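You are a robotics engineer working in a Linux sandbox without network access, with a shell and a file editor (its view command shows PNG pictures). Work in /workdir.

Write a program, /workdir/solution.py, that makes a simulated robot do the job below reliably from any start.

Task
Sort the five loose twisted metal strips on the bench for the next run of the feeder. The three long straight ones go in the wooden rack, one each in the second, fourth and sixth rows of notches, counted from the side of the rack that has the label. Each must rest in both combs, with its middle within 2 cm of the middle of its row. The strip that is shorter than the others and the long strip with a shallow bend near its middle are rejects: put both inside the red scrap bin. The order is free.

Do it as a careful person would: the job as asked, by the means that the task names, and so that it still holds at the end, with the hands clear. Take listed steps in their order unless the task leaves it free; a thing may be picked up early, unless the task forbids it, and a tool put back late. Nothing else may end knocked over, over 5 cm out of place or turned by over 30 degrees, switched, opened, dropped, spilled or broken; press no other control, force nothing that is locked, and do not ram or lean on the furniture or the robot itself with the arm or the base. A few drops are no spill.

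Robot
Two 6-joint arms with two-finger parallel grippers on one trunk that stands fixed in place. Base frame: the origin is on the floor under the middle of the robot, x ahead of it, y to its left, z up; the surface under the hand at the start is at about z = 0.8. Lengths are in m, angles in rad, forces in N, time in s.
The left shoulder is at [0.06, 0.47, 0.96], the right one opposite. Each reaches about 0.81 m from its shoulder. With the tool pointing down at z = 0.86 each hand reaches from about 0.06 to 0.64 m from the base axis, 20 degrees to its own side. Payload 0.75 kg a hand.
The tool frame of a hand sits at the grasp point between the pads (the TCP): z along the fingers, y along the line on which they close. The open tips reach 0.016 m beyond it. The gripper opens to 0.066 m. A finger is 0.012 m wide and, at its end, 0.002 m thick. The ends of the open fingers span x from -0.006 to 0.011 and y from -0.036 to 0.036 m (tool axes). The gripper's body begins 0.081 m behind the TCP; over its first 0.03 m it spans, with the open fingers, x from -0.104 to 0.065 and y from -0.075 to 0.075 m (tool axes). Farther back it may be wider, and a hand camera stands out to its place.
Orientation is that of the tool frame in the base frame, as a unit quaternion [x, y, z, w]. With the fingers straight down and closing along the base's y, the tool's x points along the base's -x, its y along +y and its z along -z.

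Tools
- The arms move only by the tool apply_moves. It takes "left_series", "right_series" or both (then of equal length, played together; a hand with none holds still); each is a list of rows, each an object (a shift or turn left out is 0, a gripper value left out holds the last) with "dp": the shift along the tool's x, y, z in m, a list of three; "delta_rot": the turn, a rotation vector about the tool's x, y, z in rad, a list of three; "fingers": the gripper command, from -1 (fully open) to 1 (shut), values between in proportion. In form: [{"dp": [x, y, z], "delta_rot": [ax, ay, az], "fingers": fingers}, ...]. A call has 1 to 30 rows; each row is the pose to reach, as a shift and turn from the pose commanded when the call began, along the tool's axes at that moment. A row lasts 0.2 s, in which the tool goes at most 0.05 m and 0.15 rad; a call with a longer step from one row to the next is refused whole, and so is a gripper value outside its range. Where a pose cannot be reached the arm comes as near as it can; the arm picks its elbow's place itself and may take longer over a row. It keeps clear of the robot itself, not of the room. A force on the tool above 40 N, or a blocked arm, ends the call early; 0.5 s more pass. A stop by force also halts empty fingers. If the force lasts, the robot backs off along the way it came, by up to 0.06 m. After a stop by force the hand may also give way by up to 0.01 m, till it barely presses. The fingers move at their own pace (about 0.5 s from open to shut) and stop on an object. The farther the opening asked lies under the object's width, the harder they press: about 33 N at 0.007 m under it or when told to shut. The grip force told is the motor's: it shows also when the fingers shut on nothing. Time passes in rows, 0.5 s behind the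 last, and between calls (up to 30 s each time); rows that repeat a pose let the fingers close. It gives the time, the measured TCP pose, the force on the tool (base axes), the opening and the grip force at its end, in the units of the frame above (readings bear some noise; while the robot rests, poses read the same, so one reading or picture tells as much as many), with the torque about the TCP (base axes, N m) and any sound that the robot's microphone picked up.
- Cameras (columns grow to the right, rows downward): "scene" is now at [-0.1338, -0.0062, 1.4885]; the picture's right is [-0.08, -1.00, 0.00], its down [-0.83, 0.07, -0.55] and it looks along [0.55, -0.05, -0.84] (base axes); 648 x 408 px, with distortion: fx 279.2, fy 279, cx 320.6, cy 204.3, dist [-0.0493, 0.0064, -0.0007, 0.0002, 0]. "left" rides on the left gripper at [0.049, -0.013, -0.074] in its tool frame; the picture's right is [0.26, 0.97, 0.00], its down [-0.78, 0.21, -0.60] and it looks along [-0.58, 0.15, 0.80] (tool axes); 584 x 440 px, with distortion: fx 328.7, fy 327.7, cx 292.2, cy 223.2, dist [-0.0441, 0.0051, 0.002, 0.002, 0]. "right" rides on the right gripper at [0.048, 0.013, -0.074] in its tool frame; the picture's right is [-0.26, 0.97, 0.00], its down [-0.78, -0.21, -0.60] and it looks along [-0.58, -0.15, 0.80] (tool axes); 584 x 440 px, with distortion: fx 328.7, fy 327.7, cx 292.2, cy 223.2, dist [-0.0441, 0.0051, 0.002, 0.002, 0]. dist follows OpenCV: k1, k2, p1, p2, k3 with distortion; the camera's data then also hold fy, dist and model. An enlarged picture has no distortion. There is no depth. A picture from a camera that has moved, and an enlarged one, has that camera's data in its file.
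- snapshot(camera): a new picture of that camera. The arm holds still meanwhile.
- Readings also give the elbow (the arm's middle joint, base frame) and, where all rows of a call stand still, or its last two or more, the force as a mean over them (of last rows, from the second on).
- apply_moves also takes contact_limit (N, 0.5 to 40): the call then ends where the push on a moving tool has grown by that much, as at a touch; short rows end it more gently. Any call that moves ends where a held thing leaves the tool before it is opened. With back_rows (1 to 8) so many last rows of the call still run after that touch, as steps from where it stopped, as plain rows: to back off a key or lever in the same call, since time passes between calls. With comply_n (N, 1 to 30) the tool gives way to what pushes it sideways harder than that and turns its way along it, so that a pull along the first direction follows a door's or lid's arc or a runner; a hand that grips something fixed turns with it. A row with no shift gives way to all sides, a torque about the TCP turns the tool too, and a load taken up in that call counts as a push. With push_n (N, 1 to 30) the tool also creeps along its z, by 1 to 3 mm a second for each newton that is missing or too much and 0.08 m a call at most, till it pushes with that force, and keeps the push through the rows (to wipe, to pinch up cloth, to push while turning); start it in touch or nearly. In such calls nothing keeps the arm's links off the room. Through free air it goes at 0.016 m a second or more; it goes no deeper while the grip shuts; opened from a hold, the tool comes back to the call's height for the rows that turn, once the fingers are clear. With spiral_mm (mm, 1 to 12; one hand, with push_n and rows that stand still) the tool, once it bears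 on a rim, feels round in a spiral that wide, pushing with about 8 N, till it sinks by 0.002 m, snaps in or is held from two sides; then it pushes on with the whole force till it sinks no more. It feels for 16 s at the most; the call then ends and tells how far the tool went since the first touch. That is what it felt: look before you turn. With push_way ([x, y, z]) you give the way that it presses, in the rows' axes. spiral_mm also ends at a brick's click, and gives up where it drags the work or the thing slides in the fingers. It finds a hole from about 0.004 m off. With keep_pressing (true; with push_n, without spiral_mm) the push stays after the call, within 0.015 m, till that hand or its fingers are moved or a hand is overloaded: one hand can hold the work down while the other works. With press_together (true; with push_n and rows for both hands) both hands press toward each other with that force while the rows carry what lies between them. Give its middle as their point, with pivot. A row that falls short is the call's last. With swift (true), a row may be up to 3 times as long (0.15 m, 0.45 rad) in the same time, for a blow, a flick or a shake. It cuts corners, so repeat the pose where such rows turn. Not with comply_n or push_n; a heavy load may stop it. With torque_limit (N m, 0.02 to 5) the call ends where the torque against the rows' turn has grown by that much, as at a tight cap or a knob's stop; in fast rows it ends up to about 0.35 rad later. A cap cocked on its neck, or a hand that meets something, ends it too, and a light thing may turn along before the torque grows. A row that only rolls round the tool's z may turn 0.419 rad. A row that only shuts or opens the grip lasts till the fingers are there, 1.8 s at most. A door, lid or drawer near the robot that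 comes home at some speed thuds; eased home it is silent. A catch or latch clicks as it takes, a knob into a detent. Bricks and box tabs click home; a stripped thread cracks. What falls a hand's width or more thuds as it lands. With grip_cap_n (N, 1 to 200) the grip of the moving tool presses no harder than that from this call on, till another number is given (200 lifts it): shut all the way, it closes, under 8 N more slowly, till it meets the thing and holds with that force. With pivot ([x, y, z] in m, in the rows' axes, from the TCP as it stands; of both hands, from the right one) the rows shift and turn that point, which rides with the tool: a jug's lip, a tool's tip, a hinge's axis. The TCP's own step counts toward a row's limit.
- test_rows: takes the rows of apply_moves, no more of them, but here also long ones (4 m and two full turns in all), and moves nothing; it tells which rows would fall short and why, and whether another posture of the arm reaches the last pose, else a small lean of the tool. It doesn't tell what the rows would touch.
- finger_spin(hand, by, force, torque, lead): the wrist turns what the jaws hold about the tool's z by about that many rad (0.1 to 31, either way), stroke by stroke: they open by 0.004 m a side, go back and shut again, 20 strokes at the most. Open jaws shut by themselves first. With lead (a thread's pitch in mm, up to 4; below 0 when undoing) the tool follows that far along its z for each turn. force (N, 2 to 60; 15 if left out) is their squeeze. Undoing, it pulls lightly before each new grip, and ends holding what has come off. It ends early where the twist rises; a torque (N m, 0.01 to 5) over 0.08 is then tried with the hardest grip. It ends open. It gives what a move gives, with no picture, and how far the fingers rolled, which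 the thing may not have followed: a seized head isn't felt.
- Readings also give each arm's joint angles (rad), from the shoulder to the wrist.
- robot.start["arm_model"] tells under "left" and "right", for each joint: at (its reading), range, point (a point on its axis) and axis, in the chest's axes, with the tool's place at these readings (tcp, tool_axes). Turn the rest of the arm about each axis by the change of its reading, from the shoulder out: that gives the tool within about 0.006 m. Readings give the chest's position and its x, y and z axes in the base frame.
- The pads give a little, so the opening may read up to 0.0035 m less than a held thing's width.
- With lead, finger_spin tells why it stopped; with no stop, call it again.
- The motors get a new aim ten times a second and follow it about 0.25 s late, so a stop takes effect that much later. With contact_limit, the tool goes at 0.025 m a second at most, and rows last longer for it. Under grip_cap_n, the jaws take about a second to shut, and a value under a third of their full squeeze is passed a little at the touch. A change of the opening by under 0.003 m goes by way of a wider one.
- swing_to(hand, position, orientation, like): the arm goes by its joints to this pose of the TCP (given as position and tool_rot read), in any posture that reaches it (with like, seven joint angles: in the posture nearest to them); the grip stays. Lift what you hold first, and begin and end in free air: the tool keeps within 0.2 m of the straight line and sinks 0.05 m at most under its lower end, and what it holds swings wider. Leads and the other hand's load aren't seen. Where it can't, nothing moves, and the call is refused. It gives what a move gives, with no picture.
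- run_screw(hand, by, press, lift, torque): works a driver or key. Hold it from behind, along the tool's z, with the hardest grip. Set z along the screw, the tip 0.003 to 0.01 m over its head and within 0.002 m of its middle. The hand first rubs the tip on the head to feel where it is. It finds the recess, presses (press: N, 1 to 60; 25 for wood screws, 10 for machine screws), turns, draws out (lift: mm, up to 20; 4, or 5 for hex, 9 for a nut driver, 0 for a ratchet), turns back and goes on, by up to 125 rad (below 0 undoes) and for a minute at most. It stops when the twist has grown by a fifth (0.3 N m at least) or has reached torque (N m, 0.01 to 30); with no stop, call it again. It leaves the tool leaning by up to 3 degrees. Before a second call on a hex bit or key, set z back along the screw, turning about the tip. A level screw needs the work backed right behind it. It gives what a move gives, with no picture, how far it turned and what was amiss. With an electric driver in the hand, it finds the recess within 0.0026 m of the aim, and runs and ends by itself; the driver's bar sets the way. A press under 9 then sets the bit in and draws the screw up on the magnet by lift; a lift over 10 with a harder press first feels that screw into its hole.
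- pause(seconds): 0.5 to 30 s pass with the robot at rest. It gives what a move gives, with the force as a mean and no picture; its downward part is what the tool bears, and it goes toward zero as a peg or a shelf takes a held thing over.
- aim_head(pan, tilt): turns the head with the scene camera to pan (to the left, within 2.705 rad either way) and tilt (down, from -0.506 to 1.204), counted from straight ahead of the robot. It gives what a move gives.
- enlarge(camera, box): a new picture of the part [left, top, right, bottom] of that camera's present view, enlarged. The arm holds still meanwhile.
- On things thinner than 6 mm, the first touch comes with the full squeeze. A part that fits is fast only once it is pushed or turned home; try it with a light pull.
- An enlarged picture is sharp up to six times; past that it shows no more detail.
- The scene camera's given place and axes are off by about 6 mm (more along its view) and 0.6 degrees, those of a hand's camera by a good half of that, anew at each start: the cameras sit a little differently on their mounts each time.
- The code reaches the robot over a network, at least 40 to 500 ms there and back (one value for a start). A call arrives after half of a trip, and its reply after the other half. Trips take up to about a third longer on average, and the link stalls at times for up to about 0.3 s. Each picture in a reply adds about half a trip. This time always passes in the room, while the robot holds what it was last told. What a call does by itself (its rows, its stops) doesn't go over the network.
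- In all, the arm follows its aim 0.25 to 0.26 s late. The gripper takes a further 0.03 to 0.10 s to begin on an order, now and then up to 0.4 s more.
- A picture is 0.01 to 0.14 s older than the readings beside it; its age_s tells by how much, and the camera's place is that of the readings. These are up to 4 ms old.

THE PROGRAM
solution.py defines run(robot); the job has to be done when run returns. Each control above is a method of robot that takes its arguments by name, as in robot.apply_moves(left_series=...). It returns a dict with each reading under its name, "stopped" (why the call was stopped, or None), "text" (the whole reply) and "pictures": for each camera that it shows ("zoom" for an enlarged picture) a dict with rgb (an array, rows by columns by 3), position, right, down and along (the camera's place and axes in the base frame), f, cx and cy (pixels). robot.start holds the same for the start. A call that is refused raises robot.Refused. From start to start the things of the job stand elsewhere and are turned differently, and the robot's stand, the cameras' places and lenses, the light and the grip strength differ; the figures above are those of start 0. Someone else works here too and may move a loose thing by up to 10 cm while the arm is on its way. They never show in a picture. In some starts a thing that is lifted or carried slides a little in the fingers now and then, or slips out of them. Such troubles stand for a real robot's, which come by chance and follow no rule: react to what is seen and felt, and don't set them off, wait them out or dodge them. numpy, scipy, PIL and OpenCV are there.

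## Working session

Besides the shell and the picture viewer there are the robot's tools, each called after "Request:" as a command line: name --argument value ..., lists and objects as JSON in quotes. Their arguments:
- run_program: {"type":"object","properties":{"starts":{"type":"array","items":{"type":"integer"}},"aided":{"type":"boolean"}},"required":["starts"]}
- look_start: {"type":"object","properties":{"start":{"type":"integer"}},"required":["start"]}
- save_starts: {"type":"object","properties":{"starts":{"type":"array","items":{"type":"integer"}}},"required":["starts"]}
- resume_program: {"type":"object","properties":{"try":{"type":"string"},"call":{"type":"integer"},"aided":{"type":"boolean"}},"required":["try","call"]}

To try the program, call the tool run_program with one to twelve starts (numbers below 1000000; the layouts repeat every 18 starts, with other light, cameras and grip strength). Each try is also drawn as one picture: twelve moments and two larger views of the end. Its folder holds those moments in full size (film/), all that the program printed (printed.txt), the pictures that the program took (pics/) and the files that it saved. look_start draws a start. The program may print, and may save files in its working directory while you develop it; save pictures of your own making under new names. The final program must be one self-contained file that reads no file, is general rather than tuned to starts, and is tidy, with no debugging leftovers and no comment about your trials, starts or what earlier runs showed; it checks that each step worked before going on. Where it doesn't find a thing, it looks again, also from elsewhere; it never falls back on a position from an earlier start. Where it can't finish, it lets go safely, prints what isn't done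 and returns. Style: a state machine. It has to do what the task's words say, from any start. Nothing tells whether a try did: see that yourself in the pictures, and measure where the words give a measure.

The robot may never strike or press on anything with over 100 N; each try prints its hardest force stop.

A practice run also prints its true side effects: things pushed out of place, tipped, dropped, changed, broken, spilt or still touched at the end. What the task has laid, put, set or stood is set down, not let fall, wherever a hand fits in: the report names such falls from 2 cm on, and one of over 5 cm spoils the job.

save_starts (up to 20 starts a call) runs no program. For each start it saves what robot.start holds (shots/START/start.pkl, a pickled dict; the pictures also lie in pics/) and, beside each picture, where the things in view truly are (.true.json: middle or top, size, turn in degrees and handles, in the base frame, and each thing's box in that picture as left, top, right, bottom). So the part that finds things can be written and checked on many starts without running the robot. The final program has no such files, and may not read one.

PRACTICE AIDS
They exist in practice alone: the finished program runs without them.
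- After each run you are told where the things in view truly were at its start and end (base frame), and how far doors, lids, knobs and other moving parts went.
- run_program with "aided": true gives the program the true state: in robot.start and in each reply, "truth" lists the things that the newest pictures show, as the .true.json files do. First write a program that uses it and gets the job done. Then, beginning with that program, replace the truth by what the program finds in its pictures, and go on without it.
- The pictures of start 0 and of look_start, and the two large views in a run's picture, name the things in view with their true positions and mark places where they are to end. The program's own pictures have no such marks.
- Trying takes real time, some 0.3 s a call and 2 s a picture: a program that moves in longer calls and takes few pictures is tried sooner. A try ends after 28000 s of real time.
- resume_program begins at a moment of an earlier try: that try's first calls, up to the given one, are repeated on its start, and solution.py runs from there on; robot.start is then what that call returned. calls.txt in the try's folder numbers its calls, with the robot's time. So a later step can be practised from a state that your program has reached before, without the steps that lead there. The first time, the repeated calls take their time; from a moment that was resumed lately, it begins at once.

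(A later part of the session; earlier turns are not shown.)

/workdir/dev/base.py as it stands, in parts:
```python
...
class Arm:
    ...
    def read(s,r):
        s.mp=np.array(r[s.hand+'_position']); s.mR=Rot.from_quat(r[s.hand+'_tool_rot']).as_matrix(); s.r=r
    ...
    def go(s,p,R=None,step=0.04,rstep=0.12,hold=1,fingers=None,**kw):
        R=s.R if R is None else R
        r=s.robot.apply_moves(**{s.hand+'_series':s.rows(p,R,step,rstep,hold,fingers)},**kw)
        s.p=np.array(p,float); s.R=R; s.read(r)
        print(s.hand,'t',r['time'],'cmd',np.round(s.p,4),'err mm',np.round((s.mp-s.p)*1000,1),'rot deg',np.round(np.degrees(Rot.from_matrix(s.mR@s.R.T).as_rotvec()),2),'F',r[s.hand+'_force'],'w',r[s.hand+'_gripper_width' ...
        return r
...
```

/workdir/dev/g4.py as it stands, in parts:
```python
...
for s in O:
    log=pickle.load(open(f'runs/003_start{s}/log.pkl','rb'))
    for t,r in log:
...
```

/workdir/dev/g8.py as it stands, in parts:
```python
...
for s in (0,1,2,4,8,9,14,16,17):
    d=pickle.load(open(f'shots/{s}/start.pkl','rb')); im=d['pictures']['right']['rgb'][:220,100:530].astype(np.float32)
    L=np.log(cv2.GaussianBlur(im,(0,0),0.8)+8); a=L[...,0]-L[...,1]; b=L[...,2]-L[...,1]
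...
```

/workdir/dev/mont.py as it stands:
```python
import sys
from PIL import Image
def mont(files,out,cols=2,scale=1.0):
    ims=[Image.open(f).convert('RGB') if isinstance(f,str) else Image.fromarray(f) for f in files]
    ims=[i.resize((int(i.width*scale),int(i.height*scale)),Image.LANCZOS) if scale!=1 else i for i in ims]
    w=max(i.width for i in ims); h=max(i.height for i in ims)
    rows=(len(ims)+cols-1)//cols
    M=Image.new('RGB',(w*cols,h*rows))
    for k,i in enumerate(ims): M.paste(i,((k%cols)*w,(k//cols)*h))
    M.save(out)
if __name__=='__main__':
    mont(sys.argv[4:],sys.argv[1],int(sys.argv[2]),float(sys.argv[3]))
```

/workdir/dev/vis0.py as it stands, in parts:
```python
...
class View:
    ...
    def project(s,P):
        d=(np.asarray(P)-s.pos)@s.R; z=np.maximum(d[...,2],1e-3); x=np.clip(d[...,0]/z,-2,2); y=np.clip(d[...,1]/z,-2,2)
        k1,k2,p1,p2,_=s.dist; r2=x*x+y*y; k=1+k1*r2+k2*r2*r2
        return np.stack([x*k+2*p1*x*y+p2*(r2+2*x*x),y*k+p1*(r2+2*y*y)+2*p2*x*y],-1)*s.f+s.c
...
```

View /workdir/pics/a.png

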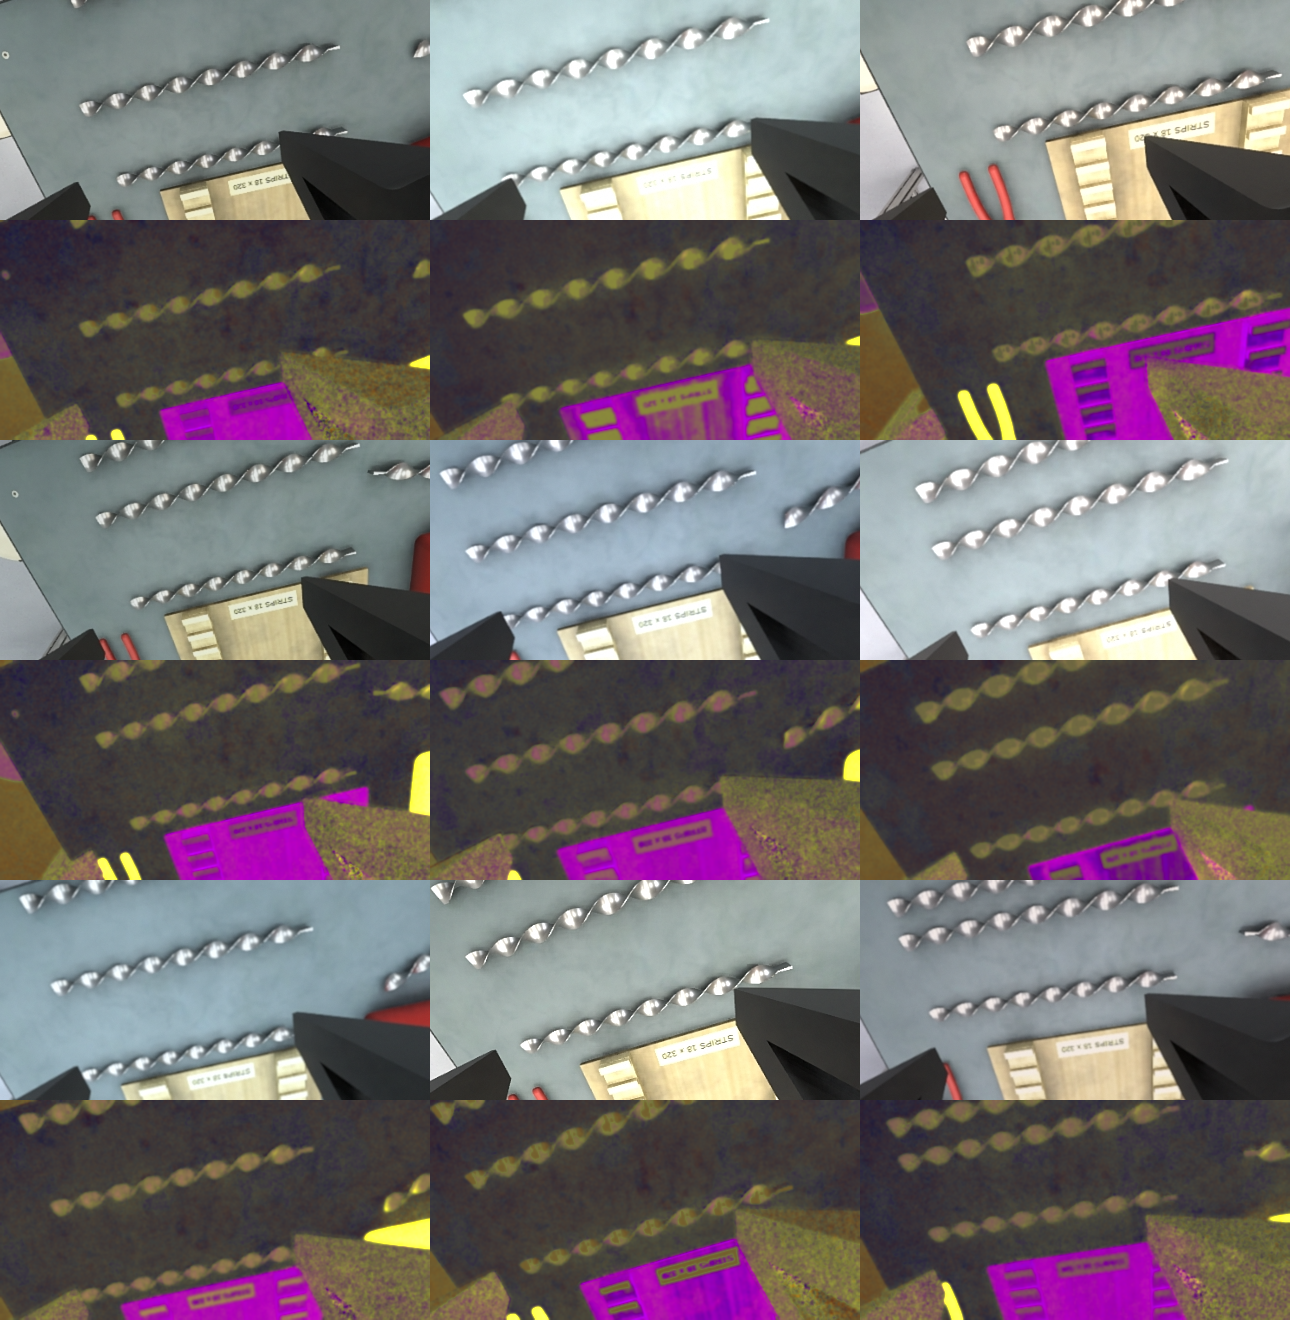

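```bash
mkdir -p /workdir/src; cd /workdir; cat > src/a_geometry.py <<'EOF'
"""Sort five twisted strips: three straight ones into the rack, two rejects into the bin.

The arms and cameras are first calibrated against the rack and the bin. A state
machine then surveys the bench, picks a strip, lays it down and checks the result,
until a survey shows that all is in place.
"""
import itertools
from functools import cached_property

import cv2
import numpy as np
from scipy.ndimage import map_coordinates
from scipy.spatial.transform import Rotation

BENCH_Z = 0.8
WORK_X, WORK_Y = (0.14, 0.76), (-0.66, 0.50)

STRIP_RADIUS, HALF_TWIST, TAB = 0.009, 0.040, 0.020
LONG, SHORT = 0.32, 0.26

BOARD_HALF, BOARD_TOP = (0.095, 0.150), 0.008
COMB_Y, COMB_HALF, NOTCH_FLOOR, TOOTH_TOP = 0.100, 0.020, 0.024, 0.033
TOOTH_HALF, NOTCH_PITCH = 0.005, 0.030
LABEL_X, LABEL_HALF = -0.075, (0.0125, 0.050)
ROWS = (6, 4, 2)

BIN_HALF, BIN_TOP, BIN_WALL, BIN_CORNER = (0.080, 0.190), 0.125, 0.003, 0.010

TIP_Z, FULL_OPENING = 0.016, 0.066
X, Y, Z = np.eye(3)


# ---------------------------------------------------------------- geometry

def rot(vector):
    return cv2.Rodrigues(np.asarray(vector, float))[0]


def rotvec(matrix):
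    return Rotation.from_matrix(matrix).as_rotvec()


def unit(vector):
    return vector / (np.linalg.norm(vector, axis=-1, keepdims=True) + 1e-12)


def ramp(value, low, high):
    return np.clip((value - low) / (high - low), 0, 1)


def frame(origin=(0, 0, 0), axes=np.eye(3)):
    pose = np.eye(4)
    pose[:3, :3], pose[:3, 3] = axes, origin
    return pose


def square(axes):
    """The rotation nearest to three rounded axes (columns)."""
    left, _, right = np.linalg.svd(axes)
    return left @ right


def invert(pose):
    return frame(-pose[:3, :3].T @ pose[:3, 3], pose[:3, :3].T)


def carry(pose, points):
    return np.asarray(points) @ pose[:3, :3].T + pose[:3, 3]


def nudge(pose, change):
    """Shift a pose, and turn it about its own origin, in its parent's axes."""
    return frame(pose[:3, 3] + change[:3], rot(change[3:6]) @ pose[:3, :3])


def shifted(pose, shift):
    return frame(pose[:3, 3] + shift, pose[:3, :3])


def gap(start, end):
    """The nudge that takes start to end."""
    return np.r_[end[:3, 3] - start[:3, 3], rotvec(end[:3, :3] @ start[:3, :3].T)]


def standing(place):
    """The pose of a thing that stands on the bench at (x, y, yaw)."""
    return frame((place[0], place[1], BENCH_Z), rot(Z * place[2]))


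def grid(*axes):
    return np.stack(np.meshgrid(*axes, indexing="ij"), -1)


def corners(half, middle=(0, 0, 0)):
    return np.array(list(itertools.product((-1, 1), repeat=3))) * half + middle


def jacobian(function, at, step=1e-5):
    base = function(at)
    return base, np.stack([(function(at + step * e) - base) / step for e in np.eye(len(at))], -1)

EOF
cat > src/b_vision.py <<'EOF'

# ---------------------------------------------------------------- pictures

def blur(image, sigma):
    return cv2.GaussianBlur(np.float32(image), (0, 0), sigma)


def disc(size):
    return cv2.getStructuringElement(cv2.MORPH_ELLIPSE, (size, size))


def grow(mask, size):
    return cv2.dilate(np.uint8(mask), disc(size)) > 0


def solid(mask, size):
    """The parts of a mask that are at least size pixels wide."""
    return cv2.morphologyEx(np.uint8(mask), cv2.MORPH_OPEN, disc(size)) > 0


def sample(image, pixels):
    return map_coordinates(np.float32(image), [pixels[..., 1], pixels[..., 0]], order=1, mode="nearest")


class View:
    """A picture with its lens, its camera's pose and its colour channels."""

    def __init__(self, picture, pose, bench_tint=(0.0, 0.0)):
        self.rgb = np.float32(picture["rgb"])
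        self.height, self.width = self.rgb.shape[:2]
        self.focal = np.array([picture["f"], picture.get("fy", picture["f"])])
        self.centre = np.array([picture["cx"], picture["cy"]])
        self.dist = picture.get("dist", np.zeros(5))
        self.pose = pose
        self.bench_tint = np.float32(bench_tint)
        self.covered = np.zeros((self.height, self.width), bool)

    def pixels(self, points, pose=None):
        local = carry(invert(self.pose if pose is None else pose), points)
        flat = np.clip(local[..., :2] / np.maximum(local[..., 2:], 1e-3), -2, 2)
        x, y = flat[..., 0], flat[..., 1]
        k1, k2, p1, p2, k3 = self.dist
        r2 = x * x + y * y
        radial = 1 + r2 * (k1 + r2 * (k2 + r2 * k3))
        bent = [x * radial + 2 * p1 * x * y + p2 * (r2 + 2 * x * x),
                y * radial + p1 * (r2 + 2 * y * y) + 2 * p2 * x * y]
        return np.stack(bent, -1) * self.focal + self.centre

    def shows(self, pixels, margin=3):
        return np.all((pixels > margin) & (pixels < np.array([self.width, self.height]) - 1 - margin), -1)

    def cover(self, points, margin):
        """Mark the outline of a convex body as hiding what lies behind it."""
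        mask = np.zeros(self.covered.shape, np.uint8)
        cv2.fillConvexPoly(mask, cv2.convexHull(np.int32(self.pixels(points))), 1)
        self.covered |= grow(mask, 2 * margin + 1)

    @cached_property
    def light(self):
        return blur(self.rgb @ np.float32([0.45, 0.35, 0.2]), 0.7)

    @cached_property
    def tint(self):
        """Log red/green and blue/green, counted from those of the bench."""
        logs = np.log(blur(self.rgb, 0.8) + 8)
        return logs[..., [0, 2]] - logs[..., [1]] - self.bench_tint

    @cached_property
    def red(self):
        return self.tint[..., 0] > 0.55

    @cached_property
    def wood(self):
        return (self.tint[..., 1] < -0.13) & (self.tint[..., 0] > 0.05) & ~self.red

    @cached_property
    def metal(self):
        """From 0 to 1: how near the colour is to the neutral grey of the strips."""
        warm, blue = self.tint[..., 0], self.tint[..., 1]
        return ramp(warm, 0.015, 0.095) * ramp(blue, -0.18, -0.06) * ramp(warm, 0.9, 0.45)

    @cached_property
    def dark(self):
        """Large dark, colourless areas: the robot and its stand."""
        return solid((self.rgb.max(2) < 0.36 * np.percentile(self.light, 90)) & ~self.red, 9)


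# ---------------------------------------------------------------- fitting outlines

def edge(start, end, outward, step=0.005):
    """Samples of a straight edge: on it, a little along it and a little outside it."""
    start, end = np.array(start, float), np.array(end, float)
    count = max(2, round(np.linalg.norm(end - start) / step))
    points = start + np.outer((np.arange(count) + 0.5) / count, end - start)
    return np.stack([points, points + 1e-3 * unit(end - start), points + 1e-3 * unit(np.array(outward, float))])


def rectangle(middle, half):
    x, y = X * half[0], Y * half[1]
    return np.hstack([edge(middle + out - side, middle + out + side, out)
                      for out, side in ((x, y), (-x, y), (y, x), (-y, x))])


class Outline:
    """Edge samples of a model in one picture, whose image is brighter inside the model.

    project(x) gives the samples' pixels for the model parameters x.
    """

    def __init__(self, view, image, blocked, project):
        self.view, self.project = view, project
        self.image, self.blocked = np.float32(image), np.float32(blocked | view.covered)

    def linearise(self, x):
        (on, along, out), slopes = jacobian(self.project, x)
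        normal = unit((along - on)[:, ::-1] * [1, -1])
        normal *= np.sign(((out - on) * normal).sum(1))[:, None]
        return on, normal, slopes[0]

    def scores(self, x, changes):
        """How well the outline lies on blurred edges, for many changes of x."""
        on, normal, slopes = (part[::2] for part in self.linearise(x))
        spread = np.median(np.abs(np.einsum("nij,hj->hni", slopes, changes[:50])))
        soft = blur(self.image, float(np.clip(spread / 5, 1.2, 3.0)))
        field = np.dstack(np.gradient(soft)[::-1])
        field *= ((1 - self.blocked) / (np.linalg.norm(field, axis=2) + 0.04))[..., None]
        field = np.pad(field[1:-1, 1:-1], ((1, 1), (1, 1), (0, 0)))
        at = np.rint(on + np.einsum("nij,hj->hni", slopes, changes, optimize=True)).astype(int)
        at = np.clip(at, 0, [self.view.width - 1, self.view.height - 1])
        return -(field[at[..., 1], at[..., 0]] * normal).sum((1, 2))

    def match(self, x, reach):
        """Per sample: the way to the nearest strong edge, its weight, whether it is in sight, slopes."""
        on, normal, slopes = self.linearise(x)
        steps = np.arange(-reach - 1.5, reach + 1.51, 0.5)
        line = on[:, None] + steps[:, None] * normal[:, None]
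        profile = sample(self.image, line)
        drop = (profile[:, :-4] - profile[:, 4:]) * (sample(self.blocked, line)[:, 2:-2] < 0.01)
        before, here, after = drop[:, :-2], drop[:, 1:-1], drop[:, 2:]
        steps = steps[3:-3]
        peaks = np.where((here >= before) & (here > after) & (here > 0.1), here, 0)
        best = np.arange(len(on)), np.argmax(np.sqrt(peaks) * np.exp(-0.5 * (steps / reach) ** 2), 1)
        before, here, after = before[best], here[best], after[best]
        offset = steps[best[1]] + 0.25 * (before - after) / np.minimum(before - 2 * here + after, -1e-6)
        in_sight = self.view.shows(on) & (sample(self.blocked, on) < 0.01)
        weight = np.minimum(peaks[best] / 0.3, 1) * in_sight
        return np.where(weight > 0, offset, 0), weight, in_sight, np.einsum("ni,nij->nj", normal, slopes)


class Fit:
    """The model parameters, zero beforehand with the given covariance, that best explain some outlines."""

    def __init__(self, outlines, covariance, guesses=3000, tries=4, slack=0.8):
        self.outlines, self.prior, self.slack = outlines, np.linalg.inv(covariance), slack
        size = len(covariance)
        changes = np.random.default_rng(0).normal(size=(guesses, size)) @ np.linalg.cholesky(covariance).T
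        scores = sum(outline.scores(np.zeros(size), changes) for outline in outlines)
        starts = [np.zeros(size), *changes[np.argsort(-scores)[:tries]]]
        best = max((self.refine(x, (8, 6, 4, 3)) for x in starts), key=lambda result: result[1])
        self.x, self.support, self.in_sight, self.information = self.refine(best[0], (3, 3, 2, 2))
        self.share = self.support / max(self.in_sight, 1)

    def refine(self, x, reaches):
        for reach in reaches:
            offset, weight, in_sight, slopes = (
                np.concatenate(part) for part in zip(*(outline.match(x, reach) for outline in self.outlines)))
            step = np.zeros(len(x))
            for _ in range(4):
                miss = offset - slopes @ step
                trust = weight / (1 + (miss / max(self.slack, reach / 4)) ** 2)
                information = slopes.T @ (slopes * trust[:, None])
                step = np.linalg.solve(information + self.prior, slopes.T @ (trust * offset) - self.prior @ x)
            x = x + step
        return x, trust.sum(), in_sight.sum(), information

EOF
cat > dev/lib.py <<'EOF'
import glob,pickle,sys
sys.path.insert(0,'/workdir/dev')
from mont import mont
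for _f in sorted(glob.glob('/workdir/src/[a-y]_*.py')): exec(compile(open(_f).read(),_f,'exec'))
np.set_printoptions(linewidth=200,suppress=True,precision=3)
def campose(p): return frame(p['position'],square(np.column_stack([p['right'],p['down'],p['along']])))
def toolpose(r,h): return frame(r[h+'_position'],Rotation.from_quat(r[h+'_tool_rot']).as_matrix())
def draw(fit,k=0,base=None):
    o=fit.outlines[k]; im=(o.view.rgb if base is None else np.dstack([base]*3)).clip(0,255).astype(np.uint8).copy()
    off,w,s,_=o.match(fit.x,2)
    for q,a,b in zip(o.project(fit.x)[0],w,s):
        if o.view.shows(q): cv2.circle(im,tuple(np.int32(q*16)),14,(255,0,0) if a>.3 else (0,0,255) if b else (0,160,0),-1,cv2.LINE_AA,4)
    return im
EOF
cat > dev/g9.py <<'EOF'
exec(open('/workdir/dev/lib.py').read())
from scipy.optimize import least_squares
def fingers(g,w):
    xa,xb,y0,k2,k3,k4,th=g; out=[]
    for s in(-1,1):
        y=w/2+y0
        def E(a,b,o,n):
            a=np.array(a);b=np.array(b); P=a+np.outer((np.arange(n)+.5)/n,b-a); return np.stack([P,P+1e-3*unit(b-a),P+1e-3*unit(np.array(o,float))])
        out+=[E([xa-.001,s*y,TIP_Z],[xb+.001,s*y,TIP_Z],[0,-s,1],8),E([xb-k2*.002,s*y,TIP_Z-.002],[xb-k2*.03,s*y,TIP_Z-.03],[-1,-s,0],16),
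              E([xa+k3*.002,s*(y+th+k4*.002),TIP_Z-.002],[xa+k3*.025,s*(y+th+k4*.025),TIP_Z-.025],[1,s*.3,1],16)]
    return np.hstack(out)
g=np.array([0.005,-0.005,0.0005,0.3,0.2,0.4,0.001])
NOM={h:frame([0.0485,s*0.013,-0.0742],square(np.array([[-s*.256,.967,0],[-.776,-s*.206,-.597],[-.577,-s*.153,.802]]).T)) for h,s in(('right',1),('left',-1))}
D=[]
for s in range(18):
    d=pickle.load(open(f'shots/{s}/start.pkl','rb'))
    for h in('right','left'): D.append(((s,h),View(d['pictures'][h],NOM[h]),d[h+'_gripper_width']))
for s in(1,3,7):
    for t,r in pickle.load(open(f'runs/003_start{s}/log.pkl','rb'))[1:4]:
        if r['right_gripper_width']>0.025: D.append(((s,'right'),View(r['pictures']['right'],NOM['right']),r['right_gripper_width']))
sig=np.r_[[.005]*3,[.006]*3]
for it in range(3):
    F=[];M=[]
    for key,v,w in D:
        P=fingers(g,w); o=Outline(v,-v.light/60,np.zeros_like(v.covered),lambda x,v=v,P=P:v.pixels(P,nudge(v.pose,x)))
        f=Fit([o],np.diag(sig**2)); F.append(f); on,n,_=o.linearise(f.x); off,wt,_,_=o.match(f.x,3); M.append((on+n*off[:,None],n,wt))
    keys=sorted({k for k,v,w in D})
    def res(z):
        out=[z[7:]/np.tile(sig,len(keys))]
        for (key,v,w),(q,n,wt) in zip(D,M):
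            x=z[7+6*keys.index(key):][:6]; r=((v.pixels(fingers(z[:7],w)[0],nudge(v.pose,x))-q)*n).sum(1); out.append(np.sqrt(wt)*np.sign(r)*np.sqrt(np.log1p(r*r)))
        return np.concatenate(out)
    z=least_squares(res,np.r_[g,np.concatenate([F[[k for k,v,w in D].index(k)].x for k in keys])],x_scale=np.r_[[.005]*3,[.2]*3,.002,np.tile(sig,len(keys))],max_nfev=5).x; g=z[:7]; print(np.round(g,4))
Xs=np.array([f.x for f in F]); print(Xs.mean(0)*1000,Xs.std(0)*1000,np.round([f.share for f in F],2))
for (k,v,w),f in zip(D,F):
    if k in((0,'right'),(7,'right'),(1,'right')): print(k,w,np.round(f.x*1000,1))
mont([draw(F[i])[60:330,60:540] for i in(0,3,int(np.argmin([f.share for f in F])),len(F)-1)],'pics/a.png',2,1.3)
EOF
time python3 dev/g9.py
```

```text
[ 0.009 -0.     0.     0.217  0.21   0.402  0.001]
[ 0.01  -0.001  0.     0.19   0.22   0.368 -0.   ]
[ 0.009 -0.001  0.001  0.174  0.226  0.348 -0.001]
[-0.439  0.435 -0.203 -1.261  0.407  1.503] [3.373 2.711 4.463 7.813 2.163 3.854] [0.78 0.75 0.91 0.86 0.7  0.76 0.75 0.77 0.75 0.85 0.75 0.82 0.7  0.8  0.86 0.88 0.79 0.86 0.84 0.86 0.72 0.85 0.74 0.84 0.81 0.84 0.73 0.83 0.8  0.76 0.77 0.71 0.78 0.78 0.81 0.79 0.75 0.73 0.67
 0.78 0.79 0.61 0.81 0.81 0.64]
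(0, 'right') 0.0661 [ 2.6  3.7 -6.4 -9.   0.8  1.8]
(1, 'right') 0.0656 [-4.1 -5.   7.8 -7.2 -0.4 -2.9]
(7, 'right') 0.0658 [ -3.1  -2.9   3.5 -11.   -2.7   1. ]
(1, 'right') 0.0656 [-4.1 -4.7  7.7 -5.7  0.5 -1.3]
(1, 'right') 0.0461 [-4.1 -3.7  6.8  1.3  2.9  3.2]
(1, 'right') 0.03 [-4.  -3.8  6.4 -2.1  2.3  5.9]
(7, 'right') 0.0658 [ -3.4  -2.9   3.4 -11.2  -0.1   1.8]
(7, 'right') 0.0461 [-3.3 -1.6  2.8 -2.8  0.5  7.8]
(7, 'right') 0.0299 [-3.7 -1.7  2.8 -4.5  2.4 10.6]
real	2m28.473s
user	2m37.999s
sys	0m1.515s
```

View /workdir/pics/a.png

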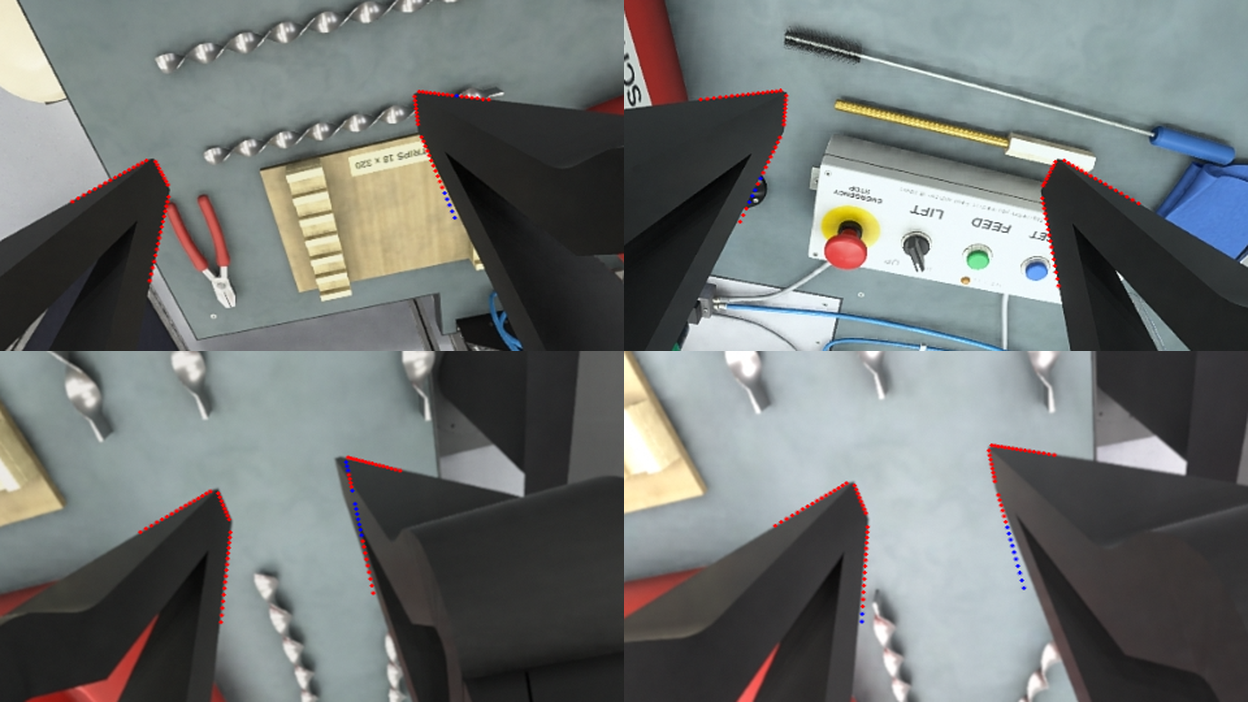

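```bash
cd /workdir; sed -i -e 's/xa,xb,y0,k2,k3,k4,th=g; out=\[\]/xa,xb,y0,k2,k3,k4,k5=g; th=0.0; out=[]/' -e 's/\[xb-k2\*.03,s\*y,TIP_Z-.03\]/[xb-k2*.03,s*(y+k5*.03),TIP_Z-.03]/' -e 's/^g=np.array.*/g=np.array([0.009,-0.001,0.0005,0.2,0.22,0.36,0.03])/' -e 's/\[.2\]\*3,.002/[.2]*3,.1/' -e 's/print(np.round(g,4))/print([round(float(a),4) for a in g])/' dev/g9.py; python3 dev/g9.py; cat > dev/g10.py <<'EOF'
exec(open('/workdir/dev/lib.py').read())
log=pickle.load(open('runs/003_start3/log.pkl','rb'))
out=[]
B=[([-.028,-.075,-.105],[.028,.075,-.081]),([-.106,-.022,-.13],[-.058,.022,-.085]),([.04,.001,-.095],[.066,.025,-.068]),([-.03,-.03,-.23],[.03,.03,-.105])]
for (t,r),sh in zip(log[-2:],([0,0],[0,0])):
    p=r['pictures']['zoom']; v=View(p,campose(p)); im=(255*(p['rgb']/255.)**0.5).astype(np.uint8)
    k=2; im=cv2.resize(im,None,fx=k,fy=k,interpolation=cv2.INTER_CUBIC)
    T=frame([0.3042,-0.1968,1.0897],rot(np.radians([-1.7+.4,.24+1,.16]))@np.array([[0,-1,0],[-1,0,0],[0,0,-1.]])) if not out else frame([0.3016,-0.1978,1.0924],rot(np.radians([-1.26+.4,.11+1,.23]))@np.diag([-1,1,-1.]))
    w=0.066 if not out else 0.01
    def line(a,b,c=(255,0,0)): cv2.line(im,*[tuple(np.int32(v.pixels(carry(T,x))*k)) for x in(a,b)],c,1,cv2.LINE_AA)
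    for lo,hi in B:
        V=corners((np.array(hi)-lo)/2,(np.array(hi)+lo)/2)
        for a in range(8):
            for b in range(a):
                if bin(a^b).count('1')==1: line(V[a],V[b])
    for s in(-1,1):
        for x0,dx in((-.001,-.25),(.009,.22)):
            for y0,dy in((0,0),(.002,.35)): line([x0,s*(w/2+y0),.016],[x0+dx*.09,s*(w/2+y0+dy*.09),-.074],(0,255,0))
    out.append(im[60:720,260:900])
mont(out,'pics/a.png')
EOF
python3 dev/g10.py
```

```text
[0.0099, -0.0002, -0.0001, 0.3232, 0.1887, 0.4749, 0.0778]
[0.0099, -0.0002, -0.0, 0.3491, 0.187, 0.478, 0.0878]
[0.0099, -0.0002, -0.0, 0.3491, 0.1868, 0.4786, 0.088]
[-0.359  0.419  0.803 -1.296  0.032  0.983] [3.521 2.521 4.614 2.432 1.646 3.675] [0.94 0.85 0.92 0.9  0.82 0.89 0.88 0.81 0.85 0.9  0.87 0.9  0.82 0.92 0.95 0.96 0.94 0.93 0.93 0.9  0.79 0.97 0.84 0.93 0.92 0.88 0.87 0.92 0.92 0.85 0.88 0.83 0.9  0.83 0.92 0.93 0.76 0.88 0.89
 0.89 0.95 0.92 0.89 0.94 0.9 ]
(0, 'right') 0.0661 [ 2.5  4.3 -5.2 -2.3  1.3  1.9]
(1, 'right') 0.0656 [-4.1 -3.8  8.8  3.7 -0.3  0.7]
(7, 'right') 0.0658 [-3.3 -1.9  4.5 -1.7 -1.5  3.5]
(1, 'right') 0.0656 [-4.  -3.8  8.8  3.7 -0.8  0.4]
(1, 'right') 0.0461 [-3.8 -3.9  8.1  1.9 -0.4  0.5]
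(1, 'right') 0.03 [-4.  -3.9  8.5  1.6 -0.7  1.9]
(7, 'right') 0.0658 [-3.4 -1.8  4.5 -1.2  0.5  4.3]
(7, 'right') 0.0461 [-3.2 -1.9  4.1 -2.2 -0.7  4.2]
(7, 'right') 0.0299 [-3.6 -1.9  4.9 -2.  -1.   5.4]
```

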